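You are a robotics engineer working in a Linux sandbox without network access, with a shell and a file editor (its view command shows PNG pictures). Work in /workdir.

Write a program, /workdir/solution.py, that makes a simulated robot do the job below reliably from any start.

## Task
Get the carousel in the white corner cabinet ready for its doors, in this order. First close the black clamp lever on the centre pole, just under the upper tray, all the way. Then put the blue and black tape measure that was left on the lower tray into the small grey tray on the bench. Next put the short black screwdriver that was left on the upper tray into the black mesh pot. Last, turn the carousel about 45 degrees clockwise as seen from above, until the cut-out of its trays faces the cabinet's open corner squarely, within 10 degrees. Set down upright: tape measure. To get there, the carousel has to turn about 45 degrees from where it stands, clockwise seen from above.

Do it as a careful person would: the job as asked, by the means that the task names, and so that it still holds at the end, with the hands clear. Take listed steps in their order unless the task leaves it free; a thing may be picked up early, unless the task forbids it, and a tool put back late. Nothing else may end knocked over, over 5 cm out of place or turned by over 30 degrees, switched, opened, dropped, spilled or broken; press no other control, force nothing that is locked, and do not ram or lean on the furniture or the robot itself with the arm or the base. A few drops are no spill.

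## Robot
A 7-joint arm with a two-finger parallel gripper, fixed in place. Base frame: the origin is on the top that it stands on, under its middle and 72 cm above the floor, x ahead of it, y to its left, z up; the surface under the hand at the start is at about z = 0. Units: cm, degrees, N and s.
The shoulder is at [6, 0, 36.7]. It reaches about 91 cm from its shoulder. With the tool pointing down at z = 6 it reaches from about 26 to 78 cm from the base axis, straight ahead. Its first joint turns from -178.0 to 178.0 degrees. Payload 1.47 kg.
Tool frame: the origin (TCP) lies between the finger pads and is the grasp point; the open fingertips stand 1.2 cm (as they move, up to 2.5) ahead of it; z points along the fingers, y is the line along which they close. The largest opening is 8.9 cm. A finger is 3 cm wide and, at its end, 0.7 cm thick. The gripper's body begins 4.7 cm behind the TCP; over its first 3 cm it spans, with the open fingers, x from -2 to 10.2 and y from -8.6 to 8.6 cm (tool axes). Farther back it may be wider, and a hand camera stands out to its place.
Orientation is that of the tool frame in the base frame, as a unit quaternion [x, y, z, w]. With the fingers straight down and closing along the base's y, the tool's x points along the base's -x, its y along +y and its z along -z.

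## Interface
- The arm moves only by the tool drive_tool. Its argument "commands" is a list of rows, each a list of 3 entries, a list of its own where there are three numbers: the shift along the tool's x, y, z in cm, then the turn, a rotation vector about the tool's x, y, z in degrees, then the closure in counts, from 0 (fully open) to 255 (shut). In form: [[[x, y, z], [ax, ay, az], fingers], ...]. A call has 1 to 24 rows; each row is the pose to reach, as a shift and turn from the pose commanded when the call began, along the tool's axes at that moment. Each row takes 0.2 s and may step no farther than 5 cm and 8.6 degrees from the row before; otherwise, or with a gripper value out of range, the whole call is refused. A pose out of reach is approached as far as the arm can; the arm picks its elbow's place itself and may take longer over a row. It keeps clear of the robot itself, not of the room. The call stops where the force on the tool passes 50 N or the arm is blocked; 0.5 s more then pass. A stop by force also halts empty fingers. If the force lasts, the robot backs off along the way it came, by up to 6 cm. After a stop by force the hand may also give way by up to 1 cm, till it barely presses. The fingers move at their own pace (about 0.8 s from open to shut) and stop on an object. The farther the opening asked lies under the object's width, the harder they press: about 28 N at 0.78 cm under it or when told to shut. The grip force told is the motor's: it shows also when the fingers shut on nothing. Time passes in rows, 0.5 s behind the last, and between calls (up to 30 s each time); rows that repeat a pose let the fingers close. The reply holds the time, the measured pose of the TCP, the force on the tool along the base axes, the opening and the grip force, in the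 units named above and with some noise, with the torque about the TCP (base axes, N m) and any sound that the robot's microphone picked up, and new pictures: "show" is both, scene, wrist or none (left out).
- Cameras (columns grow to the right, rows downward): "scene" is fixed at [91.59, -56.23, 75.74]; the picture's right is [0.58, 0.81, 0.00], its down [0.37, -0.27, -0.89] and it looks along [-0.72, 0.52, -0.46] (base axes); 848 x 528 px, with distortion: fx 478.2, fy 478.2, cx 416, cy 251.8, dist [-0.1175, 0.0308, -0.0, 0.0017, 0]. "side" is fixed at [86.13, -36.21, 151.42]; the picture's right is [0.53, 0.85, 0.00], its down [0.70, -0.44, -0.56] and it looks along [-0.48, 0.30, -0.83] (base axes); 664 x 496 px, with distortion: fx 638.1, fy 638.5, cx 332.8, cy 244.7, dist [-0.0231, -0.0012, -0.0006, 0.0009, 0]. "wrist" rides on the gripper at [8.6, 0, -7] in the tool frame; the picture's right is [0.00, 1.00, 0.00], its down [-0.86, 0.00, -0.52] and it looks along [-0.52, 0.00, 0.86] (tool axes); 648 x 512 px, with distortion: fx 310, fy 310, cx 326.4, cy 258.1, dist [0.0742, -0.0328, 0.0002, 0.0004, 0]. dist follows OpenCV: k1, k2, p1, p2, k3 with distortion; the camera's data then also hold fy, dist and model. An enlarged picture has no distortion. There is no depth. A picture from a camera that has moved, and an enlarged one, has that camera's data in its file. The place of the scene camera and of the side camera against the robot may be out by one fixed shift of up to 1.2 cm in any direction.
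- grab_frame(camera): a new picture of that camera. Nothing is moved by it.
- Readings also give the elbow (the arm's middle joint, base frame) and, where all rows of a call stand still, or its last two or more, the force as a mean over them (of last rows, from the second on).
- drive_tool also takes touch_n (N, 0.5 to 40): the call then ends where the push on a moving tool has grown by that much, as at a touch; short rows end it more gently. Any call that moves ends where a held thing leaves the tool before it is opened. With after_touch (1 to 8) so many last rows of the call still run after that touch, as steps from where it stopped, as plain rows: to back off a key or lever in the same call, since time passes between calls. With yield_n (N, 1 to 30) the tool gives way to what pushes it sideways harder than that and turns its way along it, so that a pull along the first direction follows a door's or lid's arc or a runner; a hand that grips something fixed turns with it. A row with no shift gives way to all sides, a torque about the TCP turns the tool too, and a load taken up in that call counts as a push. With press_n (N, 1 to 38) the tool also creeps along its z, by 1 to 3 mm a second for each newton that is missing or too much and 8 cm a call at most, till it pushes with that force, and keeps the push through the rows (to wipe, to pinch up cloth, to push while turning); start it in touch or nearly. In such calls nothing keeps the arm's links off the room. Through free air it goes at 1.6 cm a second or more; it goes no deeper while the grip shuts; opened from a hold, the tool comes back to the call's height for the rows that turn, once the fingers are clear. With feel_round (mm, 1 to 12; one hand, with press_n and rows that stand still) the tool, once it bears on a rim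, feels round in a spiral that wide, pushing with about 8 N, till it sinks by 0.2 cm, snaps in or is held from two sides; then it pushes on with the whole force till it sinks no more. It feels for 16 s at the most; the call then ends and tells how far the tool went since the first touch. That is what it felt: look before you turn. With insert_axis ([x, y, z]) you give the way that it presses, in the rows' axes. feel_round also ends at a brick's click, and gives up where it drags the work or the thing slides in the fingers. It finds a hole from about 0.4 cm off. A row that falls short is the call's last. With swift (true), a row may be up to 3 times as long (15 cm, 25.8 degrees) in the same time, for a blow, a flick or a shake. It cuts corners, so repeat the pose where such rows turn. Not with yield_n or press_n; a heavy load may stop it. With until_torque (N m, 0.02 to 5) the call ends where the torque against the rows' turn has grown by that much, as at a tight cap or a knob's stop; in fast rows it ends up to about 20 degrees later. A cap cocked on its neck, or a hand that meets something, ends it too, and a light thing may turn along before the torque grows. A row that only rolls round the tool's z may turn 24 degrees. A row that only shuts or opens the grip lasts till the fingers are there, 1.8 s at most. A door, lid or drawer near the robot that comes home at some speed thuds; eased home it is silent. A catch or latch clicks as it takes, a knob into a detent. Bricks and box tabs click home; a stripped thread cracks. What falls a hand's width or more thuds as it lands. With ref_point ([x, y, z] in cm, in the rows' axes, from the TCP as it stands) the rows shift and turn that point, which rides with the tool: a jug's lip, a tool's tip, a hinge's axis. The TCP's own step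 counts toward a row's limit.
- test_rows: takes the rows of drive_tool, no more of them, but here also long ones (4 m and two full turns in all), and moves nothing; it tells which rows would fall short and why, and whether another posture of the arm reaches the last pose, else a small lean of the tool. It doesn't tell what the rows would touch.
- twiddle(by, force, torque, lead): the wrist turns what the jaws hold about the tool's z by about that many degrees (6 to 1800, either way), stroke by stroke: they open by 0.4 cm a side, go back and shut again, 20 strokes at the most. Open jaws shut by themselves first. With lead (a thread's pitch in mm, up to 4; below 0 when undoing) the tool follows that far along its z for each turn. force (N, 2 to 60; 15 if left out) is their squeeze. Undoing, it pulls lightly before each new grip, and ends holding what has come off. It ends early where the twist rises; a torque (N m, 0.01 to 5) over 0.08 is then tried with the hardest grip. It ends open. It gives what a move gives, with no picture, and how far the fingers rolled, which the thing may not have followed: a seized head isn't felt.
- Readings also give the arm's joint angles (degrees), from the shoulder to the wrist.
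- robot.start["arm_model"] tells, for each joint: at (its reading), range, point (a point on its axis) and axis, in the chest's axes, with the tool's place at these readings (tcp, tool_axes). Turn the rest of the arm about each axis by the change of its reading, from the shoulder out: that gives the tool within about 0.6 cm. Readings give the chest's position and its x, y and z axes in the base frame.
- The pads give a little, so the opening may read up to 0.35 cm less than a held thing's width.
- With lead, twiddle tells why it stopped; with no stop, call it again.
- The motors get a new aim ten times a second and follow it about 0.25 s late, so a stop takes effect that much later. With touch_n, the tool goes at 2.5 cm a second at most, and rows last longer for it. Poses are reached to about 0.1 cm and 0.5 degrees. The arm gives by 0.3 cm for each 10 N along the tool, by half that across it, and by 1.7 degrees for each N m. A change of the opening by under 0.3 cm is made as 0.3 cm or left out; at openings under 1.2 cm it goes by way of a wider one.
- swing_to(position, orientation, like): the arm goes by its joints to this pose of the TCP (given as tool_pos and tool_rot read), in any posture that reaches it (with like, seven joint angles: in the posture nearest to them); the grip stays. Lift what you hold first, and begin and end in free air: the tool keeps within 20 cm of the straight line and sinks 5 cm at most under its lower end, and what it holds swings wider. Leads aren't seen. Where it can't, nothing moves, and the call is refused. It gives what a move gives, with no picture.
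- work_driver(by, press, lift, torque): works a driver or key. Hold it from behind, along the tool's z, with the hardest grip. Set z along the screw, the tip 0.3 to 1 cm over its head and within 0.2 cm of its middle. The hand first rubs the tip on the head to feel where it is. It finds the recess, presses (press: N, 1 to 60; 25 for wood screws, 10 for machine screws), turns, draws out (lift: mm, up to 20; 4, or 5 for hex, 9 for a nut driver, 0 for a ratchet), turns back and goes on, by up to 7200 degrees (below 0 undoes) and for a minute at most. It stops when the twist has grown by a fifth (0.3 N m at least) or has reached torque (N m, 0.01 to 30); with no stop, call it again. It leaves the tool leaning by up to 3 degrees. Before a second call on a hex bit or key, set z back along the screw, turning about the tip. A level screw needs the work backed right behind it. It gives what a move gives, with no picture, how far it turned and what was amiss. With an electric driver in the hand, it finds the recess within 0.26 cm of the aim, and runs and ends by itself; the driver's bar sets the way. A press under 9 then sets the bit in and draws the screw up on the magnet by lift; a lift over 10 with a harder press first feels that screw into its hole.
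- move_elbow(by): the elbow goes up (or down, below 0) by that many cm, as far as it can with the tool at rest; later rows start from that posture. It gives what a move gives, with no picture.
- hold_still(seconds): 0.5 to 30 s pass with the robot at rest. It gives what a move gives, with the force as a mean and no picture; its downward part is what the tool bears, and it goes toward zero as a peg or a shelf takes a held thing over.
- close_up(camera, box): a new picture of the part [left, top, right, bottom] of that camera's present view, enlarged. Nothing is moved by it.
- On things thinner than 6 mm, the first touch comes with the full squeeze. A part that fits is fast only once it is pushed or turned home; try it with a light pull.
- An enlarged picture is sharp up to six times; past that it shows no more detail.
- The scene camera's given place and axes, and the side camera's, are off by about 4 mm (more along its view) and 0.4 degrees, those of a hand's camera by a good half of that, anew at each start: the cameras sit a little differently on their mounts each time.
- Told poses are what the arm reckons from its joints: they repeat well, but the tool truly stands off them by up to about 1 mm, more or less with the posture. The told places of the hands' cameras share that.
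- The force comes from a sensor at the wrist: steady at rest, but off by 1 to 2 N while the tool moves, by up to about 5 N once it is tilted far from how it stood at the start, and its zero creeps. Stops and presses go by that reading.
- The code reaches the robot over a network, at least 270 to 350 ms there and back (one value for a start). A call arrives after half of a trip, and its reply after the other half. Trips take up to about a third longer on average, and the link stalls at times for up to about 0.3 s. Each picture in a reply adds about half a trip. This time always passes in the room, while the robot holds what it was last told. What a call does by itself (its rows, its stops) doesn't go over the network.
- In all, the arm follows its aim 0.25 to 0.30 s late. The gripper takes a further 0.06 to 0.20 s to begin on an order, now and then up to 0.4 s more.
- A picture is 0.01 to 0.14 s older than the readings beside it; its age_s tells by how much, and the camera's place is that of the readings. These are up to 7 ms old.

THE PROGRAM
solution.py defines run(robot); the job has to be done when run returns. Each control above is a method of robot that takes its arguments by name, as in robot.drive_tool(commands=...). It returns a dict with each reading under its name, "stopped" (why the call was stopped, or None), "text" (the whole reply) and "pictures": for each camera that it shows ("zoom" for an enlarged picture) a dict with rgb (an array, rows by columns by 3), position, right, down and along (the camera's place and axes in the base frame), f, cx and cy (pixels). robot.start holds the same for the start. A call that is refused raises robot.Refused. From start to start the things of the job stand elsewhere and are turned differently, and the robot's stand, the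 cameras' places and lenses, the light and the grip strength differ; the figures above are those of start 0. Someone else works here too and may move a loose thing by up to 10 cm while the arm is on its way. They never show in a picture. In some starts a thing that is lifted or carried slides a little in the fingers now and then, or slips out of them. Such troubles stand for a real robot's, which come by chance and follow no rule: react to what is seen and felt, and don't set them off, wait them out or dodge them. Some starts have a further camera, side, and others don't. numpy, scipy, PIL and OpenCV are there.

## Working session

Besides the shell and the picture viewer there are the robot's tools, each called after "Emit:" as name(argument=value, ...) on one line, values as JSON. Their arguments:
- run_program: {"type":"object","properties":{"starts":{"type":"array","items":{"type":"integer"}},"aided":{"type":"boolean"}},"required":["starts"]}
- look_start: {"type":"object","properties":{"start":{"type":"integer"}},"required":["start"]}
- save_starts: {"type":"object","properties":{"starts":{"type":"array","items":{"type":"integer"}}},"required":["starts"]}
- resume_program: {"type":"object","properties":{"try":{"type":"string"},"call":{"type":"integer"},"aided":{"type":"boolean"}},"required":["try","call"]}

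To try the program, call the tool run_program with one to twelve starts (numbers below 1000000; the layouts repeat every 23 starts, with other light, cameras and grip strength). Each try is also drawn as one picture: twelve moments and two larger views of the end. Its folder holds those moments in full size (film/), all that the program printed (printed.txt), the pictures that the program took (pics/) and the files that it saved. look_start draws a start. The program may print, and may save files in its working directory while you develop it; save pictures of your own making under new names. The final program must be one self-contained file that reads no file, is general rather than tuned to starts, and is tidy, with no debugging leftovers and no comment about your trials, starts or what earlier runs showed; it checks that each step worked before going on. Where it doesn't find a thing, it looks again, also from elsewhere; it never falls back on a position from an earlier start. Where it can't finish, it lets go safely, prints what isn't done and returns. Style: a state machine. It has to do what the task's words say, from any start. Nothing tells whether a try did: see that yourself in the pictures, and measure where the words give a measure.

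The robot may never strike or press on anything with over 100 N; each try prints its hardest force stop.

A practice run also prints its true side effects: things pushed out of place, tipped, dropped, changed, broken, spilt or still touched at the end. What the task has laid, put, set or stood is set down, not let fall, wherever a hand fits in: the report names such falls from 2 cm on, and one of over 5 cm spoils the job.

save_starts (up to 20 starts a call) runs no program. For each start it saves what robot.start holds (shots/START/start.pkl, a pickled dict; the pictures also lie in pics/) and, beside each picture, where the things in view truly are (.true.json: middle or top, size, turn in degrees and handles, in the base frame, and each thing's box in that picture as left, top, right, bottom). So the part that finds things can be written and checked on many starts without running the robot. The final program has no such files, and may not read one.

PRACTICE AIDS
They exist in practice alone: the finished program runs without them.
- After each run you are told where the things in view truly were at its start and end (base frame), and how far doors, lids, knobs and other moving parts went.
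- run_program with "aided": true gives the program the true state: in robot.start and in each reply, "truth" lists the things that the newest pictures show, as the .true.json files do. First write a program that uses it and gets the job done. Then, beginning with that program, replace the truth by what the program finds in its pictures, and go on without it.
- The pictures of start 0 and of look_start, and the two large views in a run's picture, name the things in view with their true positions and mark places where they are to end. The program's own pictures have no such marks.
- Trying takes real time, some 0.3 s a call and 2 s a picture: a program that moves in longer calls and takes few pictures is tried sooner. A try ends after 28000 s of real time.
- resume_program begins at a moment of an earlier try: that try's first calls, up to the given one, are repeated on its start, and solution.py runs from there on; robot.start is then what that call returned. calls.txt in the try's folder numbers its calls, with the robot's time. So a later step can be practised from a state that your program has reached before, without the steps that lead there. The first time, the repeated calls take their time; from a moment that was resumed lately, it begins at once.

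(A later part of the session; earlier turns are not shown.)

```bash
cd /workdir; cat src/d_vision.py
```

```text
# ---------------------------------------------------------------- pictures

def sample(image, pixels):
    """Interpolated values of an image at pixels of any shape."""
    flat = np.asarray(pixels, np.float32).reshape(-1, 2)
    rows = np.pad(flat, ((0, 1024 - len(flat) % 1024), (0, 0))).reshape(-1, 1024, 2)
    values = cv2.remap(image, rows, None, cv2.INTER_LINEAR, borderMode=cv2.BORDER_REPLICATE)
    return values.reshape(-1, *image.shape[2:])[:len(flat)].reshape(pixels.shape[:-1] + image.shape[2:])


def blur(image, sigma):
    return cv2.GaussianBlur(image, (0, 0), sigma)


def grid(*ranges):
    return np.stack(np.meshgrid(*ranges, indexing="ij"), -1).reshape(-1, len(ranges))


def span(reach, step):
    return np.arange(-reach, reach + step / 2, step)


class View:
    """A picture with its camera. The mount is the error in the camera's told place."""

    def __init__(self, picture, mount=np.eye(4)):
        self.light = np.log(np.asarray(picture["rgb"], np.float32) + 12)
        self.gray = self.light.mean(2)
        self.told = frame(picture["position"], np.column_stack([picture[k] for k in ("right", "down", "along")]))
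        self.pose, self.f = self.told @ mount, picture["f"]
        self.scale = np.array([self.f, picture.get("fy", self.f)])
        self.centre = np.array([picture["cx"], picture["cy"]])
        self.dist = np.array(picture.get("dist", np.zeros(5)), float)
        self.clear = np.zeros(self.gray.shape, np.float32)
        self.clear[2:-2, 2:-2] = 1

    @property
    def eye(self):
        return self.pose[:3, 3]

    def depth(self, points):
        return (points - self.eye) @ self.pose[:3, 2]

    def project(self, points):
        """Pixels of points; those behind the camera land far outside the picture."""
        p = to_local(self.pose, points)
        depth = np.maximum(p[..., 2], 1e-3)
        x, y = p[..., 0] / depth, p[..., 1] / depth
        k1, k2, p1, p2, k3 = self.dist
        r2 = np.minimum(x * x + y * y, 2.2)
        gain = 1 + r2 * (k1 + r2 * (k2 + r2 * k3))
        xy = np.clip(x * y, -2, 2)
        bent = np.stack([x * gain + 2 * p1 * xy + p2 * (r2 + 2 * np.minimum(x * x, 2)),
                         y * gain + 2 * p2 * xy + p1 * (r2 + 2 * np.minimum(y * y, 2))], -1)
        return np.clip(bent * self.scale + self.centre, -9000, 9000)

    def hide(self, balls):
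        """Mark what balls (x, y, z, radius) cover as unseen."""
        for *point, radius in balls:
            ahead = unit(point - self.eye)
            if self.depth(point) > radius and ahead @ self.pose[:3, 2] > 0.4:
                rim = to_base(tool_frame(point, ahead, self.pose[:3, 1]), arc(radius, 0, 340, 18))
                cv2.fillConvexPoly(self.clear, self.project(rim).astype(np.int32), 0)

    def sees(self, pixels):
        return sample(self.clear, pixels) > 0.5

    def shows(self, points):
        return self.sees(self.project(points))

    def rays(self, pixels):
        """Directions through pixels, in the camera's axes."""
        matrix = np.array([[self.scale[0], 0, self.centre[0]], [0, self.scale[1], self.centre[1]], [0, 0, 1]])
        flat = cv2.undistortPoints(np.asarray(pixels, float).reshape(-1, 1, 2), matrix, self.dist)[:, 0]
        return unit(np.column_stack([flat, np.ones(len(flat))]))


# ---------------------------------------------------------------- finding the cabinet

class EdgeMap:
    """How well a picture shows an edge of each direction within some pixels of each place."""

    BINS = 16

    def __init__(self, view, spread):
        self.view = view
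        dy, dx = np.gradient(blur(view.light, 1.0), axis=(0, 1))
        power = (dx * dx + dy * dy).sum(2)
        strength = power / (power + 0.002) * view.clear
        doubled = np.arctan2(2 * (dx * dy).sum(2), (dx * dx - dy * dy).sum(2))
        maps = []
        for k in range(self.BINS):
            response = blur(strength * np.exp(12 * (-np.cos(doubled - 2 * np.pi * k / self.BINS) - 1)), 1.0)
            maps.append(blur(cv2.dilate(response, np.ones((2 * spread + 1,) * 2)), 0.5 + spread / 2))
        self.maps = np.array(maps) - np.mean(maps, 0)

    def support(self, points, tangents):
        pixels = self.view.project(points)
        along = self.view.project(points + 0.2 * tangents) - pixels
        k = np.round(np.arctan2(along[..., 1], along[..., 0]) / np.pi * self.BINS).astype(int) % self.BINS
        x, y = (np.clip(pixels[..., i] + 0.5, 0, self.maps.shape[2 - i] - 1).astype(int) for i in (0, 1))
        return self.maps[k, y, x] * self.view.clear[y, x]


def cabinet_edges(step):
    """Points and tangents on the straight edges of the cabinet, its doors and the bench, in the cabinet frame."""
    lines = [((PANEL_FRONT, side, 3), (PANEL_FRONT, side, 80)) for side in (PANEL_INNER, PANEL_OUTER)]
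    lines += [((b, a, z), (b, a, top)) for (a, b, z), (_, _, top) in lines]
    lines += [((PANEL_BACK, PANEL_OUTER, 3), (PANEL_BACK, PANEL_OUTER, 80)), ((0, 0, 12), (0, 0, 70)),
              ((PANEL_BACK, PANEL_OUTER, 0), (PANEL_FRONT, PANEL_OUTER, 0)), ((BENCH_EDGE, 30, 0), (BENCH_EDGE, 120, 0))]
    for left, right in DOOR_SIDES:
        corners = np.array([(left, DOOR_ENDS[1]), (left, DOOR_ENDS[0]), (right, DOOR_ENDS[0]), (right, DOOR_ENDS[1])])
        lines += [((*a, DOOR_TOP), (*b, DOOR_TOP)) for a, b in zip(corners, corners[1:])]
    edges = [(p, unit(b - a)) for a, b in np.array(lines, float)
             for p in np.linspace(a, b, int(np.linalg.norm(b - a) / step) + 2)[1:-1]]
    return np.array(edges).swapaxes(0, 1) @ rot(Z, 45)


def edge_support(maps, places, step):
    """How well the cabinet's edges show for each of its places (x, y, yaw)."""
    points, tangents = cabinet_edges(step)
    scores = []
    for some in np.array_split(places, len(places) // 2000 + 1):
        back = rot(Z, -some[:, 2])
        placed = points @ back + some[:, None] * [1, 1, 0], tangents @ back
        scores.append(sum(m.support(*placed).mean(1) for m in maps))
    return np.concatenate(scores)


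def guess_cabinet(views):
    """The cabinet's rough frame: anywhere within reach, with its open corner towards the robot."""
    far, side, yaw = grid(np.arange(45, 90, 3.0), span(39, 3.0), np.arange(0, 360, 3.0)).T
    places = np.column_stack([(-far[:, None] * heading(yaw) - side[:, None] * heading(yaw + 90))[:, :2], yaw])
    nearby = grid(*[span(1, 1)] * 3)
    for spread, keep, step in ((7, 150, 10), (4, 30, 5), (2, 8, 3), (1, 1, 2)):
        maps = [EdgeMap(view, spread) for view in views]
        for _ in range(3 if spread < 7 else 1):
            if spread < 7:
                places = np.unique((places[:, None] + nearby * spread / 3).reshape(-1, 3).round(2), axis=0)
            places = places[np.argsort(-edge_support(maps, places, step))[:keep]]
    return flat_frame(*places[0])


def rib_shift(view, carousel, level):
    """The shift of the carousel, up to 4 cm, that lays its ribs on the dark lines in the picture."""
    cell, reach = 0.2, 4.0
    axis = span(RAIL_RADIUS + reach, cell)
    x, y = np.meshgrid(axis, axis)
    pixels = view.project(to_base(carousel, np.stack([x, y, np.full_like(x, level)], -1)))
    lines = cv2.morphologyEx(blur(sample(view.gray, pixels), 0.8), cv2.MORPH_BLACKHAT, np.ones((7, 7)))
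    lines = np.minimum(lines, 0.2) * view.sees(pixels)
    rim = int(reach / cell)
    x, y = x[rim:-rim, rim:-rim], y[rim:-rim, rim:-rim]
    off_rib = np.abs(np.hypot(x, y)[..., None] - RIB_RADII).min(-1)
    pattern = ((off_rib < 0.4) - 0.8 / 2.7 * (off_rib >= 0.4) * (off_rib < 1.75)) * (np.abs(bearing((x, y))) > RIB_END)
    match = cv2.matchTemplate(lines, pattern.astype(np.float32), cv2.TM_CCORR)
    row, column = np.unravel_index(match.argmax(), match.shape)
    return carousel[:3, :3] @ [column * cell - reach, row * cell - reach, 0]


def rib_marks(view, centre, bearings):
    """Look across each rib at each bearing: where its middle is, whether it shows, and whether it could."""
    across = span(1.4, 0.05)
    pixels = view.project(centre + (RIB_RADII[:, None, None] + across)[..., None] * heading(bearings)[:, None])
    profiles = np.lib.stride_tricks.sliding_window_view(sample(view.gray, pixels), 29, axis=-1)
    depth = profiles @ np.concatenate([np.ones(7) / 14, -np.ones(15) / 15, np.ones(7) / 14])
    slope = profiles[..., :7].mean(-1) - profiles[..., -7:].mean(-1)
    best = depth.argmax(-1)[..., None].clip(1, depth.shape[-1] - 2)
    before, peak, after = (np.take_along_axis(depth, best + i, -1)[..., 0] for i in (-1, 0, 1))
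    middle = across[14 + best[..., 0]] + 0.05 * np.clip((before - after) / (2 * (before - 2 * peak + after) - 1e-9), -1, 1)
    could = view.sees(pixels).all(-1) & (np.linalg.norm(pixels[..., -1, :] - pixels[..., 0, :], axis=-1) > 8)
    could &= (np.abs(np.take_along_axis(slope, best, -1)[..., 0]) < 0.1) & (peak < 0.5)
    points = centre + (RIB_RADII[:, None] + middle)[..., None] * heading(bearings)
    return points, could & (peak > 0.07) & (peak >= np.maximum(before, after)), could


def rib_turn(view, cabinet, level, expected):
    """The carousel's turn from where its ribs end, or None if no end is in sight."""
    bearings = np.arange(-130, 130, 0.5)
    centre = to_base(cabinet, level * Z)
    points, shows, could = rib_marks(view, centre, bearings + bearing(cabinet[:3, 0]))
    shows &= np.abs(np.linalg.norm(points - centre, axis=-1) - RIB_RADII[:, None]) < 0.25
    votes = (shows - 0.5 * could)[2:].sum(0)
    turns = expected + span(60, 0.25)
    fit = (np.abs(bearings - turns[:, None]) > RIB_END) @ votes
    best = fit.argmax()
    rivals = np.abs(turns - turns[best]) > 4
    return turns[best] if fit[best] - fit[rivals].max() > 6 else None


class RibFit:
    """Fits the pole's place and the wrist camera's mount to all the rib marks seen so far."""

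    DOUBT = np.array([0.2, 0.2, 0.5, 0.25, 0.25, 0.25, 20, 20])

    def __init__(self):
        self.sightings, self.error = [], np.zeros(6)

    @property
    def mount(self):
        return self.mount_of(self.error)

    @staticmethod
    def mount_of(error):
        return frame(error[:3], Rotation.from_rotvec(error[3:6], degrees=True).as_matrix())

    def add(self, view, carousel, level):
        """Take in a picture of a tray. Returns the pole's place, or None if too few ribs agree."""
        pole, sighting, error = carousel[:3, 3], None, self.error
        for _ in range(2):
            view.pose = view.told @ self.mount_of(error)
            bearings = bearing(carousel[:3, 0]) + np.arange(RIB_END + 5, 355 - RIB_END, 2.0)
            points, shows, _ = rib_marks(view, pole + level * Z, bearings)
            if shows.sum() < 80:
                break
            pixels = view.project(points[shows])
            outward = unit(points[shows] - pole - level * Z)
            weight = np.minimum(np.linalg.norm(view.project(points[shows] + 0.1 * outward) - pixels, axis=1) * 10, 12)
            sighting = view.told, view.rays(pixels), RIB_RADII[np.nonzero(shows)[0]], level, weight
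            x = least_squares(self.misses, [*error, 0, 0], args=(pole, [*self.sightings, sighting]), loss="cauchy").x
            agree = np.abs(self.misses(x, pole, [sighting])[:-8]) < 1.5
            error, pole = x[:6], pole + [*x[6:], 0]
        if sighting is None or agree.sum() < max(80, 0.6 * len(agree)) or np.abs(error / self.DOUBT[:6]).max() > 5:
            view.pose = view.told @ self.mount
            return None
        self.sightings, self.error = [*self.sightings[-7:], sighting], error
        view.pose = view.told @ self.mount
        return pole

    def misses(self, x, pole, sightings):
        parts = []
        for told, rays, radii, level, weight in sightings:
            camera = told @ self.mount_of(x)
            ways = rays @ camera[:3, :3].T
            hits = camera[:3, 3] + ways * (level - camera[2, 3]) / ways[:, 2:]
            parts.append(2 * weight * (np.linalg.norm(hits[:, :2] - pole[:2] - x[6:], axis=1) - radii))
        return np.concatenate([*parts, 2 * x / self.DOUBT])


def lever_opening(view, carousel):
    """How far the lever stands open, from where its dark blade lies in the picture; None if it is not seen."""
    pieces = list(zip(LEVER_SPINE[1:], LEVER_SPINE[2:]))
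    blade = np.vstack([np.linspace(a, b, 9)[1:-1] for a, b in pieces])
    normals = np.repeat([unit((b - a)[::-1] * [1, -1]) for a, b in pieces], 7, axis=0)
    across = blade + np.array([-1.3, -0.25, 0, 0.25, 1.3])[:, None, None] * normals
    openings = np.arange(-8.0, LEVER_TRAVEL + 12)
    pixels = view.project(to_base(carousel, [lever_points(across, opening) for opening in openings]))
    shade = sample(blur(view.gray, 1.5), pixels)
    fit = (np.tanh((shade[:, [0, -1]].min(1) - shade[:, 1:-1].max(1)) / 0.2) * view.sees(pixels).all(1)).mean(1)
    return openings[fit > 0.8 * fit.max()].mean() if fit.max() > 0.25 else None


# ---------------------------------------------------------------- finding things

def lathe(profile, axis=Z, count=16):
    """Points of a turned body, from (place along the axis, radius) pairs."""
    spokes = rot(axis, np.arange(count) * 360 / count) @ np.roll(axis, 1)
    return np.vstack([at * axis + radius * spokes for at, radius in profile])


def rounded_box(half, radius, z):
    return np.vstack([arc(radius, a, a + 90, 3, z) + np.sign(heading(a + 45)) * [*(half - radius), 0]
                      for a in range(0, 360, 90)])


# A part of a thing is convex and darker than its surroundings in some mix of the colours (lighter, if its weight is
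# negative). A part with a face counts only from that side. A rest is the thing's pose round the middle of its blot,
# with that middle's height. The blot is the radius of a ring that clears the thing.
Part = namedtuple("Part", "points weight colours face", defaults=(None,))
Looks = namedtuple("Looks", "parts rests blot size yaws tries")
DARK, BLUE, WARM, GREY = (0.8, 0.6, 0.6), (0.0, 8.0, -8.0), (2.4, 1.6, 0.0), (10.0, 0.0, -7.5)


def tape_parts():
    side = [(-3.5, -3.35), (3.5, -3.35), (3.47, 0), (2.55, 2.5), (1.35, 3.25), (0, 3.4), (-1.3, 3.15), (-2.6, 2.5),
            (-3.3, 1.25), (-3.62, -0.1)]
    case = [(x * shrink, y, z * shrink) for x, z in side for y, shrink in ((-1.55, 0.94), (-1.35, 1), (1.35, 1), (1.55, 0.94))]
    discs = [lathe([(1.56 * side, 2.8), (1.8 * side, 2.45)], Y) + [-0.16, 0, 0.08] for side in (-1, 1)]
    button = to_base(frame([2.12, 0, 2.64], rot(Y, 35)), lathe([(0, 0.93), (0.4, 0.78)], Z, 8))
    return [Part(np.vstack([case, *discs]), 1.0, (3.0, 0.6, -0.9)), Part(discs[0], 0.8, BLUE, -Y),
            Part(discs[1], 0.8, BLUE, Y), Part(button, 0.7, BLUE, unit(X + 1.4 * Z))]


def leaning_drivers():
    """The ways that the screwdriver can stand in the pot, on its tip, in the pot's frame."""
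    poses = [flat_frame(0, 0, yaw) @ frame([x, y, POT_FLOOR], rot(Y, 90 + lean)) @ frame(-DRIVER_TIP * X)
             for yaw, lean, x, y in grid(np.arange(0, 360, 15), np.arange(5, 61, 5), span(3.5, 0.7), span(1, 1))]
    poses = np.array(poses)
    handle = np.linalg.norm((poses @ [-3.5, 0, 0, 1])[:, :2], axis=1)
    return poses[(handle > 1.4) & (handle < 2.6)]


HANDLE = Part(lathe([(-4.55, 1.08), (-4.07, 1.7), (-3, 1.82), (0.28, 1.3), (0.43, 1.05)], X, 12), 0.7, DARK)
LOOKS = {
    "handle": Looks([HANDLE], [], 3.6, 6.5, [], 0),
    "tape": Looks(tape_parts(), [(np.eye(4), TAPE_HALF_HEIGHT)] + [(frame(0 * Z, rot(X, a)), TAPE_HALF_WIDTH) for a in (90, -90)],
                  5.5, 6.0, np.arange(0, 360, 15), 100),
    "driver": Looks([HANDLE, Part(lathe([(3.3, 0.3), (4.3, 0.3), (DRIVER_TIP, 0.12)], X, 8), 0.3, DARK, X)],
                    [(shifted(DRIVER_REST, [2.4, 0, -1.6]), 1.6)], 3.6, 6.5, np.arange(0, 360, 10), 100),
    "pot": Looks([Part(lathe([(POT_HEIGHT - 0.2, 4.17)], Z, 32), 0.35, WARM),
                  Part(lathe([(POT_HEIGHT - 0.2, 3.75)], Z, 32), -0.3, WARM),
                  Part(lathe([(0.1, 4.05), (0.6, 4.05)], Z, 24), 0.35, WARM)], [(frame(-3 * Z), 3.0)], 7.5, 8.5, np.zeros(1), 4000),
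    "bin": Looks([Part(np.vstack([rounded_box(BIN_HALF + 0.12, 0.9, BIN_HEIGHT - 0.1),
                                  rounded_box(BIN_HALF - 0.3, 0.7, 0.1)]), 1.0, GREY)],
                 [(frame(-2 * Z), 2.0)], 10.5, 11.0, np.arange(0, 180, 15), 600)}


class Finder:
    """Lays the outline of a thing on a picture."""

    DIRECTIONS = heading(np.arange(0, 360, 12.0))[:, :2].T
    SHARES = (np.arange(48) + 0.5) / 48

    def __init__(self, name, view):
        self.looks, self.view, self.images = LOOKS[name], view, {}

    def image(self, colours, gap):
        key = colours, max(round(2 * np.log2(gap)), 0)
        if key not in self.images:
            mix = self.view.light @ np.float32(colours)
            self.images[key] = blur(np.minimum(mix, 0) if colours == BLUE else mix, 0.6 * 2 ** (key[1] / 2))
        return self.images[key]

    def outline(self, points, poses):
        """Evenly spaced pixels on the convex outline of the points at each pose, and the outward normals there."""
        pixels = self.view.project(points @ poses[:, :3, :3].swapaxes(1, 2) + poses[:, None, :3, 3])
        corners = np.take_along_axis(pixels, (pixels @ self.DIRECTIONS).argmax(1)[..., None], 1)
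        sides = np.roll(corners, -1, 1) - corners
        lengths = np.linalg.norm(sides, axis=-1) + 1e-6
        ends = np.cumsum(lengths, 1)
        along = self.SHARES * ends[:, -1:]
        row, k = np.arange(len(poses))[:, None], (along[..., None] > ends[:, None]).sum(-1)
        tangents = sides[row, k] / lengths[row, k, None]
        spots = corners[row, k] + tangents * (along - ends[row, k] + lengths[row, k])[..., None]
        return spots, tangents[..., ::-1] * [1, -1]

    def shares_in_sight(self, poses):
        return np.mean([self.view.sees(self.outline(part.points, poses)[0]) for part in self.looks.parts], (0, 2))

    def scores(self, poses, reach):
        """For each pose, from -1 to 1: the contrast across the outline, taken this far to both sides."""
        view, total, weights = self.view, 0, 0
        gap = np.clip(reach * view.f / max(np.median(view.depth(poses[:, :3, 3])), 5), 1, 20)
        to_eye = np.einsum("ni,nij->nj", unit(view.eye - poses[:, :3, 3]), poses[:, :3, :3])
        for points, weight, colours, face in self.looks.parts:
            if face is not None:
                weight = weight * np.clip(3 * (to_eye @ face + (0.93 if face is X else -0.1)), 0, 1)
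            image, (spots, normals) = self.image(colours, gap), self.outline(points, poses)
            contrast = np.tanh(sample(image, spots + gap * normals) - sample(image, spots - gap * normals))
            seen = view.sees(spots)
            total += weight * (contrast * seen).sum(1) / np.maximum(seen.sum(1), 0.7 * len(self.SHARES))
            weights += np.abs(weight)
        return total / np.maximum(weights, 0.45 * sum(abs(part.weight) for part in self.looks.parts))

    def score(self, pose, reach=0.2):
        return self.scores(pose[None], reach)[0]

    def refine(self, pose, reaches=(0.3, 0.15)):
        """Slide and turn a pose on its level until the outline fits best."""
        moves = grid(span(1, 1), span(1, 1), span(int(len(self.looks.yaws) > 1), 1))
        for reach in reaches:
            for step in (reach, reach / 2.5):
                for _ in range(12):
                    poses = np.tile(pose, (len(moves), 1, 1))
                    poses[:, :2, 3] += step * moves[:, :2]
                    poses[:, :3, :3] = rot(Z, 80 / self.looks.size * step * moves[:, 2]) @ pose[:3, :3]
                    best = (self.scores(poses, reach) - 1e-5 * np.abs(moves).sum(1)).argmax()
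                    pose = poses[best]
                    if not moves[best].any():
                        break
        return pose

    def blots(self, room, level, height, near, within, count):
        """Points this high over a surface at which the picture has a blot of the thing's size and colours."""
        view = self.view
        points = grid(span(within, 0.9), span(within, 0.9), [0]) + [*near[:2], level + height]
        points = points[view.shows(points) & room.has_surface(level, points) & (view.depth(points) > 5)]
        for above in (other for other in LEVELS if level + height < other < view.eye[2]):
            share = (above - level - height) / (view.eye[2] - level - height)
            points = points[~room.has_surface(above, points + share * (view.eye - points))]
        if len(points) <= count:
            return points
        ring = self.looks.blot * (view.f / view.depth(points))[:, None, None] * self.DIRECTIONS.T[::2]
        middle, size, likeness = view.project(points)[:, None], np.median(ring[:, 0, 0]), 0
        for colours in {part.colours for part in self.looks.parts}:
            image = self.image(colours, 0.1 * size)
            inside = cv2.erode(image, np.ones((int(size) | 1,) * 2)) if colours == BLUE else image
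            likeness += np.tanh(1.5 * (sample(image, middle + ring) - sample(inside, middle + 0.2 * ring)) - 0.5).mean(1)
        return points[np.argsort(-likeness)[:count]]

    def search(self, room, levels, near, within):
        """The best poses of the thing at rest, each in a place or a stance of its own, best first."""
        fits, yaws = [], self.looks.yaws
        for level, (rest, height) in itertools.product(levels, self.looks.rests):
            points = self.blots(room, level, height, near, within, self.looks.tries)
            poses = np.tile(np.eye(4), (len(points), len(yaws), 1, 1))
            poses[..., :3, :3], poses[..., :3, 3] = rot(Z, yaws), points[:, None]
            poses = (poses @ rest).reshape(-1, 4, 4)
            scores = self.scores(poses, 0.5) if len(poses) else np.zeros(0)
            for _ in range(4):
                if scores.max(initial=0) > 0.15:
                    best = poses[scores.argmax()]
                    fits.append(self.refine(best, (0.5, 0.25)))
                    other = np.linalg.norm(poses[:, :3] - best[:3], axis=1) @ [2, 0, 0, 1] > 2.5
                    poses, scores = poses[other], scores[other]
        return sorted(fits, key=self.score, reverse=True)
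```

```bash
cd /workdir; cat dev/run.py dev/dbg.py dev/mk.sh dev/lib.py dev/v23.py; ls dev
```

```text
def _report(eyes,name,pose):
    T={t['name']:t for t in eyes.robot.log[-1]['truth'] or []}
    if pose is None: print('    spot',name,None);return
    o=''
    if NAMES[name] in T:
        t=T[NAMES[name]];TP=truth_pose(t,name);o='err %s yaw %.1f tilt %s'%(np.round((pose[:3,3]-TP[:3,3]),2),wrap(bearing(pose[:3,0])-bearing(TP[:3,0]),180 if name=='bin' else 360),t.get('tilt'))
    print('    spot',name,np.round(pose[:3,3],1),'%.0f'%bearing(pose[:3,0]),'score %.2f'%Finder(name,eyes.view(eyes.robot.log[-1]['pic'])).score(pose),o)
def _wrap(cls,n,after):
    f=getattr(cls,n)
    def g(s,*a,**k):
        if hasattr(s,'robot') and n not in('study_tray','square_up','spot'): s.robot.tag=n+' '+' '.join(x for x in a if isinstance(x,str))
        t=time.process_time();r=f(s,*a,**k);after(s,r,time.process_time()-t,*a);return r
    setattr(cls,n,g)
def _cab(s):
    room=s.room;o='    cab %s yaw %.2f turn %.2f mount %s'%(np.round(room.cabinet[:2,3],2),bearing(room.cabinet[:3,0]),room.turn,np.round(s.ribs.error,2))
    T={t['name']:t for t in s.robot.log[-1]['truth'] or []}
    if 'carousel' in T: o+=' true %s %.1f'%(T['carousel']['pivot'][:2],T['carousel']['now'])
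    print(o)
_wrap(Eyes,'find',lambda s,r,t,n:_report(s,n,r))
_wrap(Eyes,'confirm',lambda s,r,t,n:_report(s,n,r))
_wrap(Eyes,'study_tray',lambda s,r,t,*a:(print('    study',r),_cab(s)))
_wrap(Eyes,'square_up',lambda s,r,t:_cab(s))
_wrap(Eyes,'measure_lever',lambda s,r,t:print('    lever',r))
_wrap(Eyes,'tape_is_in_bin',lambda s,r,t:(print('    in bin',r),_report(s,'tape',s.room.things['tape'])))
_wrap(Eyes,'driver_is_in_pot',lambda s,r,t:print('    in pot',r))
_wrap(Strategist,'transfer',lambda s,r,t,n,q:print('    grasp w',r[0].width,'twist',r[0].twist,'flat',r[0].flat,'lean %.0f'%np.degrees(np.arccos(-(s.room.things[n]@r[0].tool)[2,2])),'cam',np.sign((s.room.things[n]@r[0].tool)[2,0]),'staged',bool(r[2]),'%.1fs'%t))
def _inhand(job,r,t,*a):
    T={t['name']:t for t in job.hand.robot.log[-1]['truth'] or []}
def _peek(s,r,t,n):
    T={t['name']:t for t in s.robot.log[-1]['truth'] or []};k=NAMES['tape' if n=='bin' else 'driver']
    if k in T and JOB: 
        d=to_local(s.hand.pose,T[k]['centre'])-np.linalg.inv(JOB[0].grasp.tool)[:3,3]
        print('    inhand',np.round(d,2),'!!! slid' if np.linalg.norm(d)>0.6 else '')
_wrap(Eyes,'peek',_peek)
JOB=[]
def run(robot):
    robot=Tap(robot)
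    import io,sys,contextlib,traceback
    buf=io.StringIO()
    try:
        with contextlib.redirect_stdout(buf):
            try: JOB[:]=[Job(robot)];JOB[0].run()
            except Exception: print('CRASH',traceback.format_exc())
    finally:
        robot.save();open('full.txt','w').write(buf.getvalue())
        for l in buf.getvalue().split('\n'):
            if any(k in l for k in ('setback','!!!','Not done','job is done','REFUSED','Error','CRASH')): print(l[:150])

import pickle,time
def truth_room(robot,room):
    T={t['name']:t for t in robot.start['truth']}
    C=T['carousel'];P=np.array(C['pivot'][:2]);h=np.array(C['handles'])[:,:2].mean(0)-P
    room.cabinet=flat_frame(P[0],P[1],round((bearing(h)-C['now'])/45)*45);room.turn=C['now']
    return T
class Tap:
    """logs every call"""
    def __init__(s,robot,verbose=True): s.r=robot;s.start=robot.start;s.Refused=robot.Refused;s.log=[];s.moves=[];s.verbose=verbose;s.tag='';s.n=0;s.hard=None;s.last=robot.start
    def __getattr__(s,n):
        f=getattr(s.r,n)
        def g(**k):
            s.n+=1
            try: r=f(**k)
            except s.Refused as e: print('  #%d REFUSED'%s.n,n,e); raise
            if s.verbose:
                if n=='swing_to': s.say('  #%d swing'%s.n,r['t'],np.round(k['like']).astype(int).tolist(),'dev %.1f'%np.abs(np.array(r['joint angles'])-k['like']).max(),r['tool_pos'],r['grip_width'],r['contact_force'],r['stopped'] or '',[l for l in r['text'].split('\n') if 'hear' in l] or '')
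                elif n in('drive_tool','hold_still'): s.say('  #%d'%s.n,n[:5],r['t'],len(k.get('commands',[])),r['tool_pos'],'F',r['contact_force'],'w',r['grip_width'],r['grasp_force'],(r['stopped'] or '')[:60],[l for l in r['text'].split('\n') if 'sound' in l or 'hear' in l] or '')
            h=r.get('hardest press of base, trunk or arm so far')
            if h and h!=s.hard: s.hard=h;print('  !!! HARD PRESS',h)
            if 'tool_pos' in r: s.moves.append((s.n,n,k,{a:b for a,b in r.items() if a not in('pictures','truth')}))
            for c,p in r.get('pictures',{}).items():
                s.log.append(dict(tag=s.tag,cam=c,n=s.n,pic=p,truth=r.get('truth'),q=s.last['joint angles'],pos=s.last['tool_pos'],rot=s.last['tool_rot'],w=s.last['grip_width']) if hasattr(s,'last') else dict(tag=s.tag,cam=c,n=s.n,pic=p,truth=r.get('truth')))
            if 'tool_pos' in r: s.last=r
            return r
        return g
    def say(s,*a): print(*a)
    def save(s): pickle.dump(s.log,open('log.pkl','wb'));pickle.dump(s.moves,open('moves.pkl','wb'))
NAMES={'tape':'tape measure','driver':'stubby screwdriver','pot':'pen pot','bin':'grey fittings tray'}
def truth_pose(t,n):
    if n=='bin': return flat_frame(*t['top'][:2],t['yaw'])
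    if n=='pot': return flat_frame(*t['centre'][:2],0)
    if n=='driver': return flat_frame(*t['centre'][:2],t['yaw'],t['centre'][2]-1.7)@DRIVER_REST
    return flat_frame(*t['centre'][:2],t['yaw'],t['centre'][2])
def truth_things(T,room):
    for n,k in NAMES.items():
        if k in T: room.things[n]=truth_pose(T[k],n)
#!/bin/bash
cd /workdir; cat src/[a-h]*.py dev/dbg.py dev/$1 > solution.py
import sys,time,glob,pickle;sys.path.insert(0,'/workdir')
import u
exec(''.join(open(f).read() for f in sorted(glob.glob('/workdir/src/[a-z]*.py')))+open('/workdir/dev/dbg.py').read())
def setup(n):
    class R:start=u.start(n)
    R.start['truth']=list(u.truth(n).values());room=Room();T=truth_room(R,room);truth_things(T,room);arm=Arm(R.start);return room,arm,Planner(arm,room),np.array(R.start['joint angles'])
def logpose(e): return frame(e['pos'],Rotation.from_quat(e['rot']).as_matrix())
HE={0:[-0.05,-0.05,0.47,0.03,-0.06,0.18],7:[0.17,-0.1,-0.52,0.12,0.3,-0.1]}
def calpic(s,i,M=None):
    L=pickle.load(open(f'/workdir/runs/006_start{s}/log.pkl','rb'));p=dict(L[i]['pic']);x=HE[s]
    cam=View(p).pose
    if L[i]['cam']=='zoom':
        j=i
        while L[j]['cam']=='zoom': j-=1
        base=View(L[j]['pic']).pose
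    else: base=cam
    P=base@frame(x[:3],Rotation.from_rotvec(x[3:],degrees=True).as_matrix())@np.linalg.inv(base)@cam
    if M is not None: P=np.linalg.inv(M)@P
    p.update(position=P[:3,3],right=P[:3,0],down=P[:3,1],along=P[:3,2]);return p
from lib import *
L=pickle.load(open(sys.argv[1]+'/log.pkl','rb'));T=[]
for i,e in enumerate(L):
    if sys.argv[2] in e['tag']:
        print(i,e['tag'],e['cam'],e['n']);T.append(cv2.resize(np.ascontiguousarray(e['pic']['rgb'][...,::-1]),(486,384)))
T=T[:9]
while len(T)%3: T.append(T[0]*0)
cv2.imwrite('../m.png',np.vstack([np.hstack(T[i:i+3]) for i in range(0,len(T),3)]))
aid.py
aid0.py
dbg.py
e1.py
e2.py
e3.py
e4.py
e5.py
e6.py
e7.py
fake.py
g1.py
g10.py
g11.py
g12.py
g2.py
g3.py
g4.py
g5.py
g6.py
g7.py
g8.py
g9.py
kin.py
lay.py
lib.py
log.pkl
m1.py
m2.py
m3.py
mk.sh
mk0.sh
mounts.pkl
moves.pkl
plot.py
run.py
s1.py
s2.py
s3.py
s4.py
s5.py
s6.py
src_016
sw.pkl
t1.py
u.py
v1.py
v10.py
v11.py
v12.py
v13.py
v14.py
v15.py
v16.py
v17.py
v18.py
v19.py
v2.py
v20.py
v21.py
v22.py
v23.py
v24.py
v25.py
v26.py
v27.py
v28.py
v3.py
v4.py
v5.py
v6.py
v7.py
v8.py
v9.py
```

```bash
cd /workdir; grep -n "tape: pick" runs/017_start4/full.txt | head -2; awk '/tape: pick/{f=1} f' runs/017_start4/full.txt | cut -c1-170 | head -75
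```

```text
56:tape: pick
97:tape: pick
tape: pick
    study False
    cab [21.31 69.32] yaw -89.89 turn 44.40 mount [-0.08 -0.17 -0.02 -0.05  0.16 -0.04] true [21.2, 69.3] 44.7
    spot tape [10.  45.4 12.8] 169 score 0.90 err [0.   0.02 0.05] yaw 0.8 tilt 1
    grasp w 3.2 twist 0 flat True lean 52 cam 1.0 staged False 4.3s
  #47 drive 82.3 1 [28.8, 26.46, 25.32] F [-0.5, -1.3, 1.5] w 6.19 0.1  
  #48 swing 85.8 [-30, 74, 76, 135, -18, 57, -115] dev 0.4 [15.26, 35.82, 19.1] 6.19 [0.0, -1.6, 1.2]  
  #49 swing 87.2 [-21, 72, 75, 128, -17, 56, -109] dev 1.0 [15.38, 39.35, 18.4] 6.19 [-0.4, -1.3, 1.1]  
  #50 swing 89.3 [-8, 69, 70, 119, -18, 54, -99] dev 0.3 [16.88, 44.07, 15.35] 6.19 [-0.4, -1.4, 1.3]  
    spot tape [10.1 45.4 12.8] 169 score 0.89 err [0.12 0.04 0.05] yaw 1.1 tilt 1
  #52 drive 93.8 8 [10.86, 45.22, 13.93] F [-0.5, -1.1, 0.7] w 6.19 0.1  
  #53 drive 95.2 1 [10.85, 45.23, 13.93] F [-0.4, -1.0, 0.8] w 3.19 27.7  
  #54 drive 97.0 4 [10.82, 45.32, 15.88] F [0.1, -1.2, 0.8] w 3.19 28.2  
tape: place
  #55 swing 105.6 [-17, 69, 72, 129, -13, 47, -95] dev 1.0 [14.83, 42.01, 17.0] 3.19 [-0.6, -1.3, -1.7]  
  #56 swing 106.9 [-29, 68, 74, 135, -13, 52, -99] dev 1.0 [16.7, 36.64, 18.1] 3.19 [-0.2, -1.3, -1.3]  
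  #57 swing 108.3 [-35, 68, 74, 135, -12, 53, -102] dev 0.3 [19.44, 35.08, 18.62] 3.19 [-0.2, -1.4, -1.4]  
  #58 swing 109.5 [-39, 68, 76, 132, -10, 55, -105] dev 0.6 [24.42, 34.59, 19.96] 3.19 [-0.3, -1.6, -2.1]  
  #59 swing 110.7 [-41, 68, 76, 130, -10, 56, -107] dev 0.7 [27.64, 34.41, 20.51] 3.19 [-0.7, -1.4, -1.4]  
  #60 swing 111.8 [-44, 67, 75, 125, -12, 59, -110] dev 0.8 [33.27, 31.85, 19.75] 3.19 [-0.1, -2.1, -2.4]  
  #61 swing 113.0 [-45, 66, 72, 121, -17, 63, -114] dev 1.0 [36.66, 27.57, 17.38] 3.19 [-0.4, -0.9, 7.6]  
  #62 swing 114.5 [-52, 61, 64, 100, -24, 77, -129] dev 0.9 [51.22, 7.94, 14.77] 3.19 [-0.3, -0.8, -2.1]  
  #63 swing 115.7 [-53, 61, 63, 98, -24, 80, -131] dev 0.6 [51.69, 4.92, 14.73] 3.19 [-0.2, -1.0, -2.0]  
  #64 swing 117.3 [-63, 61, 50, 83, -20, 99, -146] dev 1.0 [46.26, -16.61, 14.04] 3.19 [-0.3, -0.6, -1.5]  
  #65 swing 118.7 [-73, 63, 37, 69, -20, 110, -159] dev 2.2 [35.37, -33.64, 13.75] 3.19 [-0.9, -1.3, -1.9]  
  #67 drive 121.5 7 [35.48, -43.55, 16.84] F [0.0, -0.6, -2.2] w 3.19 28.2  
    spot bin [ 35.2 -32.9   0. ] 36 score 0.89 err [0.16 0.2  0.  ] yaw 1.0 tilt None
    inhand [2.5  0.05 1.66] !!! slid
  #69 drive 124.6 8 [35.34, -33.57, 13.74] F [-0.5, -0.7, -1.5] w 3.19 27.4  
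  #70 drive 125.8 2 [35.62, -33.53, 13.77] F [-0.6, -1.2, -1.8] w 3.19 27.4  
  #71 drive 129.9 16 [35.54, -33.46, 6.26] F [-0.5, -0.9, -1.4] w 3.19 28.4  
  #72 drive 134.2 18 [35.58, -33.51, 4.14] F [-0.5, -1.2, -1.7] w 3.19 27.7 stopped in row 17: the force on the tool changed by as much  
  #73 drive 135.6 1 [35.59, -33.51, 4.16] F [-0.6, -1.0, 1.2] w 4.63 0.0  
  #74 drive 138.9 12 [35.52, -33.45, 13.72] F [-0.6, -1.0, 1.2] w 4.63 0.2  
tape: check_placed
  #75 swing 140.9 [-68, 54, 43, 68, -33, 99, -133] dev 2.3 [43.45, -38.88, 20.13] 4.63 [-0.1, -0.1, 0.3]  
  #76 drive 142.6 1 [43.52, -38.89, 20.19] F [-0.3, -0.4, 0.3] w 8.88 0.1  
  #81 swing 151.0 [-61, 51, 46, 78, -45, 99, -109] dev 1.0 [46.4, -33.58, 19.7] 8.88 [0.4, -0.3, 0.4]  
  #86 swing 158.7 [-87, 46, 58, 90, -37, 86, -157] dev 0.9 [41.58, -37.34, 21.55] 8.88 [0.2, 0.2, 0.4]  
    in bin False
    spot tape [ 35.2 -32.9   3. ] 126 score -0.01 err [ 1.35 -2.04 -0.81] yaw 177.1 tilt 101
tape: pick
  #91 swing 167.8 [-85, 42, 58, 83, -31, 94, -72] dev 3.2 [42.39, -37.74, 28.29] 8.88 [0.0, -0.3, 0.8]  
  #95 swing 174.8 [-97, 43, 70, 90, -32, 91, -130] dev 0.4 [41.19, -36.22, 29.13] 8.88 [0.1, 0.4, 0.4]  
  #99 swing 180.8 [-102, 37, 84, 91, -32, 112, -152] dev 1.1 [36.19, -29.75, 38.16] 8.88 [-0.1, 0.2, 1.4]  
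  #103 swing 188.1 [-104, 35, 80, 91, -34, 79, -97] dev 1.9 [45.82, -38.97, 37.95] 8.88 [0.2, 0.4, 0.1]  
  #107 swing 194.9 [-117, 12, 62, 106, -17, 90, -131] dev 3.8 [23.73, -37.58, 33.73] 8.88 [0.0, 0.1, 0.8]  
  #108 swing 196.8 [-130, -10, 47, 121, -2, 102, -164] dev 4.3 [7.88, -27.61, 35.0] 8.88 [-0.3, -0.4, 1.0]  
  #111 swing 204.1 [-122, -21, 65, 116, 28, 91, -145] dev 7.1 [35.5, -24.66, 37.14] 8.88 [-0.4, 0.1, 0.2]  
  #112 swing 206.6 [-119, -33, 87, 110, 59, 80, -126] dev 3.2 [57.59, -6.07, 35.37] 8.88 [0.0, 0.7, 0.1]  
  #115 swing 214.5 [-70, -28, 62, 123, 29, 102, -157] dev 0.5 [35.54, 7.54, 34.86] 8.88 [0.1, -0.3, 0.4]  
  #119 swing 223.5 [-83, -24, 45, 132, 21, 87, -155] dev 4.1 [33.45, -13.05, 32.33] 8.88 [-0.1, 0.1, 0.6]  
  #120 swing 224.9 [-96, -19, 28, 140, 13, 72, -152] dev 4.2 [19.85, -27.33, 27.8] 8.88 [-0.1, 0.1, 0.5]  
  #124 swing 231.1 [-68, -13, 37, 151, 42, 77, -156] dev 1.6 [32.29, -0.89, 22.34] 8.88 [-1.0, 0.0, 1.0]  
  #125 swing 233.5 [-45, -8, 51, 162, 71, 82, -161] dev 3.2 [24.49, 22.72, 22.57] 8.88 [-0.8, -1.0, 1.9]  
    study True
    cab [21.31 69.32] yaw -89.89 turn 67.40 mount [-0.09 -0.18 -0.01 -0.06  0.17 -0.03] true [21.2, 69.3] 67.4
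  #129 swing 254.5 [-43, 10, 39, 160, 64, 77, -110] dev 1.6 [24.88, 20.64, 20.9] 8.88 [-0.9, -1.4, 1.8]  
    study True
    cab [21.31 69.35] yaw -89.89 turn 66.90 mount [-0.05 -0.15 -0.01 -0.04  0.15 -0.05] true [21.2, 69.3] 67.4
  #133 swing 265.0 [-18, -3, 34, 162, 78, 73, 20] dev 8.2 [23.95, 26.01, 21.03] 8.88 [-0.5, -0.9, 1.5]  
  #134 swing 268.6 [8, -17, 27, 165, 93, 68, 149] dev 0.3 [21.02, 32.42, 24.69] 8.88 [-0.6, -1.4, 1.4]  
    study True
    cab [21.3  69.33] yaw -89.89 turn 67.40 mount [-0.08 -0.13 -0.04 -0.04  0.15 -0.  ] true [21.2, 69.3] 67.4
  setback: the tape was not found
tape: pick
  #138 swing 277.6 [-6, -12, 7, 148, 35, 62, 117] dev 2.2 [35.59, 11.08, 22.93] 8.88 [-0.2, -0.2, 0.7]  
  #139 swing 280.0 [-19, -7, -12, 132, -22, 56, 84] dev 2.2 [38.79, -26.73, 28.79] 8.88 [0.4, 0.5, 0.0]  
  #143 swing 289.3 [-16, -7, -3, 136, -31, 58, 41] dev 2.4 [40.47, -21.14, 27.58] 8.88 [0.3, -0.2, 0.0]  
  #147 swing 296.7 [-14, -21, -8, 128, -21, 86, 116] dev 0.3 [32.59, -19.26, 38.45] 8.88 [0.5, -0.1, -0.1]  
  #151 swing 305.6 [-10, -9, -15, 130, -39, 48, 74] dev 0.5 [45.94, -27.09, 34.63] 8.88 [0.6, 0.5, -0.3]  
  #155 swing 312.6 [-19, -19, -21, 133, -29, 75, 108] dev 0.5 [26.34, -29.56, 34.09] 8.88 [0.4, 0.1, 0.5]  
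  #156 swing 314.3 [-27, -29, -28, 137, -19, 102, 142] dev 0.8 [12.02, -20.94, 35.06] 8.88 [0.0, -0.6, 0.7]  
  #160 swing 322.9 [-17, -21, -7, 134, -14, 71, 100] dev 0.3 [36.35, -18.27, 34.57] 8.88 [0.7, 0.4, 0.0]  
  #161 swing 324.9 [-7, -12, 15, 131, -8, 40, 58] dev 0.3 [54.48, 4.64, 35.74] 8.88 [0.4, 0.8, -0.3]  
```

```bash
cd /workdir; awk '/driver: pick/{f=1} f' runs/017_start14/full.txt | cut -c1-170 | head -90
```

```text
driver: pick
  #82 swing 164.3 [-119, 64, 98, 90, -57, 109, -140] dev 2.6 [29.13, -43.97, 32.63] 8.88 [-0.8, -0.2, 0.9]  
  #83 swing 166.5 [-113, 55, 110, 90, -38, 102, -138] dev 0.4 [41.67, -30.35, 45.69] 8.88 [-0.1, 0.0, 0.5]  
  #84 swing 168.1 [-106, 46, 121, 90, -19, 96, -137] dev 3.2 [47.18, -10.34, 57.48] 8.88 [-0.9, -0.1, 1.0]  
  #85 swing 169.6 [-100, 37, 132, 89, 0, 89, -135] dev 4.0 [43.5, 11.59, 66.24] 8.88 [-1.3, -0.3, 1.9]  
    study True
    cab [64.16 39.08] yaw -134.86 turn 42.95 mount [-0.02  0.04 -0.15 -0.01  0.1  -0.2 ] true [64.0, 39.0] 43.4
    spot driver [43.1 33.7 42.2] -172 score 0.84 err [0.29 0.07 0.  ] yaw -0.5 tilt 0
    grasp w 3.5 twist 0 flat False lean 30 cam -1.0 staged True 2.9s
  #88 drive 176.8 1 [43.68, 11.64, 66.3] F [-1.0, -0.5, 1.5] w 6.48 0.0  
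  #89 swing 179.4 [-81, 34, 139, 108, -27, 76, -116] dev 4.1 [40.25, 28.01, 55.51] 6.48 [0.0, 0.0, 0.7]  
  #90 swing 180.7 [-76, 27, 137, 112, -35, 71, -115] dev 3.0 [41.11, 31.8, 50.67] 6.48 [0.0, 0.2, 0.2]  
  #91 swing 182.0 [-74, 21, 134, 112, -42, 67, -116] dev 0.3 [43.02, 33.65, 48.6] 6.48 [0.0, 0.1, 0.0]  
    spot driver [43.  33.7 42.2] -172 score 0.89 err [0.2  0.07 0.  ] yaw -0.5 tilt 0
  #93 drive 185.9 7 [45.37, 33.99, 44.29] F [0.2, 0.3, 0.3] w 6.48 0.0  
  #94 drive 187.6 1 [45.38, 33.98, 44.31] F [0.4, 0.2, 1.1] w 3.56 27.9  
  #95 drive 189.2 4 [45.37, 34.01, 46.23] F [0.3, 0.2, -0.9] w 3.56 27.5  
driver: place
  #96 swing 193.9 [-39, 33, 113, 101, -27, 88, -50] dev 49.2 [40.03, 35.41, 47.23] 0.0 [0.7, -0.1, 0.2] the held thing left the tool; the commanded pose is now the measur
  setback: the held thing left the fingers
driver: recover
driver: pick
  #97 swing 197.4 [-70, 26, 104, 96, -9, 99, -106] dev 1.1 [43.98, 15.51, 46.72] 0.0 [-0.4, -0.5, 0.9]  
  #98 swing 198.8 [-76, 28, 109, 93, -8, 100, -114] dev 1.6 [44.58, 13.63, 50.15] 0.0 [-0.6, 0.2, 0.8]  
  #99 swing 200.8 [-89, 32, 130, 79, -7, 96, -157] dev 4.0 [43.44, 14.43, 68.09] 0.0 [-0.7, 0.1, 0.9]  
  #100 drive 202.6 1 [43.48, 14.43, 68.05] F [-0.7, 0.1, 1.2] w 8.88 0.1  
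    study True
    cab [64.14 39.01] yaw -134.86 turn 42.95 mount [-0.1  -0.07 -0.2  -0.14  0.13 -0.05] true [64.0, 39.0] 43.4
    spot driver [41.1 34.4 42.2] -178 score 0.84 err [0.22 0.07 0.  ] yaw -0.0 tilt 0
    grasp w 3.5 twist 28 flat False lean 30 cam -1.0 staged True 5.4s
  #103 drive 211.3 1 [43.48, 14.43, 68.05] F [-0.6, -0.2, 1.3] w 8.88 0.1  
  #104 swing 213.9 [-81, 35, 140, 107, -30, 77, -144] dev 4.3 [41.02, 26.44, 56.82] 8.88 [-0.2, -0.2, 0.6]  
  #105 swing 215.2 [-79, 32, 141, 118, -39, 64, -139] dev 4.3 [40.13, 32.26, 51.12] 8.88 [0.0, 0.1, 0.7]  
    spot driver [41.  34.3 42.2] -178 score 0.83 err [ 0.11 -0.04  0.  ] yaw -0.4 tilt 0
  #107 drive 220.3 9 [43.46, 34.08, 44.39] F [0.0, 0.1, 0.8] w 8.88 0.1  
  #108 drive 222.6 1 [43.45, 34.09, 44.4] F [-0.1, 0.0, 0.8] w 4.24 27.8  
  #109 drive 224.3 1 [43.45, 34.08, 44.39] F [-0.2, 0.0, 0.8] w 8.83 0.0  
  #110 drive 226.6 7 [40.02, 32.13, 51.15] F [0.0, -0.1, 0.5] w 8.83 0.0  
  setback: the fingers did not close on the driver as expected
driver: pick
  #111 swing 229.3 [-97, 36, 143, 91, -13, 89, -152] dev 5.2 [41.2, 16.6, 66.74] 8.83 [-0.7, 0.1, 0.9]  
  #112 drive 230.4 1 [41.2, 16.62, 66.74] F [-0.6, 0.0, 1.1] w 8.83 0.0  
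    study True
    cab [64.14 38.99] yaw -134.86 turn 42.95 mount [-0.11 -0.07 -0.22 -0.15  0.13 -0.04] true [64.0, 39.0] 43.4
    spot driver [41.2 34.3 42.2] 180 score 0.84 err [0.16 0.1  0.  ] yaw 0.0 tilt 0
    grasp w 3.5 twist 28 flat False lean 30 cam -1.0 staged True 5.2s
  #115 drive 238.8 1 [41.2, 16.62, 66.74] F [-0.6, 0.0, 1.2] w 8.83 0.0  
  #116 swing 241.2 [-111, 26, 161, 117, -20, 61, -149] dev 8.3 [40.61, 30.13, 53.52] 8.83 [0.1, -0.1, 0.7]  
  #117 swing 242.4 [-113, 24, 165, 120, -21, 57, -150] dev 8.4 [40.15, 32.21, 51.16] 8.83 [0.0, 0.0, 0.6]  
    spot driver [41.1 34.2 42.2] 180 score 0.82 err [ 0.08 -0.01  0.  ] yaw -0.4 tilt 0
  #119 drive 247.5 9 [43.43, 33.95, 44.29] F [0.0, 0.0, 0.6] w 8.83 0.0  
  #120 drive 249.7 1 [43.43, 33.95, 44.31] F [0.2, -0.1, 0.8] w 4.24 27.9  
  #121 drive 251.4 1 [43.43, 33.95, 44.3] F [-0.1, 0.1, 0.8] w 8.8 0.1  
  #122 drive 253.7 7 [39.99, 32.11, 51.16] F [0.1, 0.1, 0.6] w 8.8 0.1  
  setback: the fingers did not close on the driver as expected
driver: pick
  #123 swing 255.9 [-114, 44, 138, 104, 5, 80, -112] dev 4.9 [42.3, 9.45, 64.18] 8.8 [-1.1, -0.3, 1.9]  
  #124 drive 257.1 1 [42.26, 9.44, 64.18] F [-1.1, -0.3, 2.1] w 8.8 0.1  
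    study True
    cab [64.15 38.98] yaw -134.86 turn 42.95 mount [-0.08 -0.01 -0.21 -0.1   0.11 -0.09] true [64.0, 39.0] 43.4
    spot driver [41.2 34.2 42.2] 178 score 0.84 err [0.16 0.01 0.  ] yaw -0.7 tilt 0
    grasp w 3.5 twist 28 flat False lean 30 cam -1.0 staged True 5.4s
  #127 drive 265.9 1 [42.26, 9.44, 64.18] F [-1.0, -0.4, 2.0] w 8.8 0.0  
  #128 swing 267.8 [-114, 24, 165, 119, -22, 57, -147] dev 8.5 [40.02, 32.11, 51.2] 8.8 [0.0, 0.0, 0.6]  
    spot driver [41.1 34.2 42.2] 178 score 0.82 err [0.08 0.02 0.  ] yaw -0.6 tilt 0
  #130 drive 272.8 9 [43.55, 34.02, 44.23] F [0.2, 0.0, 0.6] w 8.8 0.0  
  #131 drive 275.1 1 [43.55, 34.01, 44.25] F [0.2, -0.1, 0.8] w 4.21 27.6  
  #132 drive 276.8 1 [43.54, 34.01, 44.24] F [0.2, 0.0, 0.6] w 8.75 0.1  
  #133 drive 279.1 7 [39.93, 32.17, 51.26] F [0.2, 0.0, 0.6] w 8.75 0.2  
  setback: the fingers did not close on the driver as expected
driver: pick
  #134 swing 281.4 [-114, 44, 138, 104, 6, 80, -112] dev 4.3 [42.27, 9.4, 64.18] 8.75 [-1.1, -0.2, 1.8]  
  #135 drive 282.5 1 [42.26, 9.45, 64.17] F [-1.1, 0.0, 2.1] w 8.75 0.1  
    study True
    cab [64.14 38.98] yaw -134.86 turn 42.95 mount [-0.11  0.01 -0.22 -0.07  0.14 -0.11] true [64.0, 39.0] 43.4
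    spot driver [41.2 34.2 42.2] 179 score 0.84 err [0.15 0.01 0.  ] yaw -0.1 tilt 0
    grasp w 3.5 twist 28 flat False lean 30 cam 1.0 staged True 5.8s
  #138 drive 291.8 1 [42.26, 9.45, 64.17] F [-1.1, -0.1, 2.0] w 8.75 0.0  
  #139 swing 294.5 [-101, 36, 141, 111, -14, 72, -36] dev 0.2 [43.51, 20.2, 55.72] 8.75 [-0.3, 0.0, 1.1]  
  #140 swing 297.2 [-83, 30, 143, 118, -38, 64, 43] dev 3.1 [40.03, 32.16, 51.22] 8.75 [0.1, -0.1, 0.7]  
    spot driver [41.1 34.2 42.2] 178 score 0.85 err [0.07 0.01 0.  ] yaw -0.8 tilt 0
  #142 drive 302.3 9 [43.49, 33.92, 44.28] F [0.2, -0.1, 0.5] w 8.75 0.0  
  #143 drive 304.5 1 [43.48, 33.92, 44.29] F [-0.1, 0.1, 0.8] w 4.21 27.8  
  #144 drive 306.2 1 [43.48, 33.92, 44.29] F [0.0, -0.1, 0.7] w 8.75 0.1  
  #145 drive 308.5 7 [39.92, 32.15, 51.19] F [0.0, -0.1, 0.4] w 8.75 0.1  
  setback: the fingers did not close on the driver as expected
driver: pick
  #146 swing 311.5 [-99, 36, 140, 111, -15, 73, -35] dev 0.7 [43.43, 20.07, 55.45] 8.75 [-0.6, 0.0, 1.0]  
  #147 swing 314.2 [-119, 41, 139, 104, 11, 81, -116] dev 1.1 [42.27, 9.43, 64.14] 8.75 [-1.3, -0.3, 1.7]  
  #148 drive 315.2 1 [42.29, 9.42, 64.17] F [-0.9, -0.2, 1.6] w 8.75 0.1  
```

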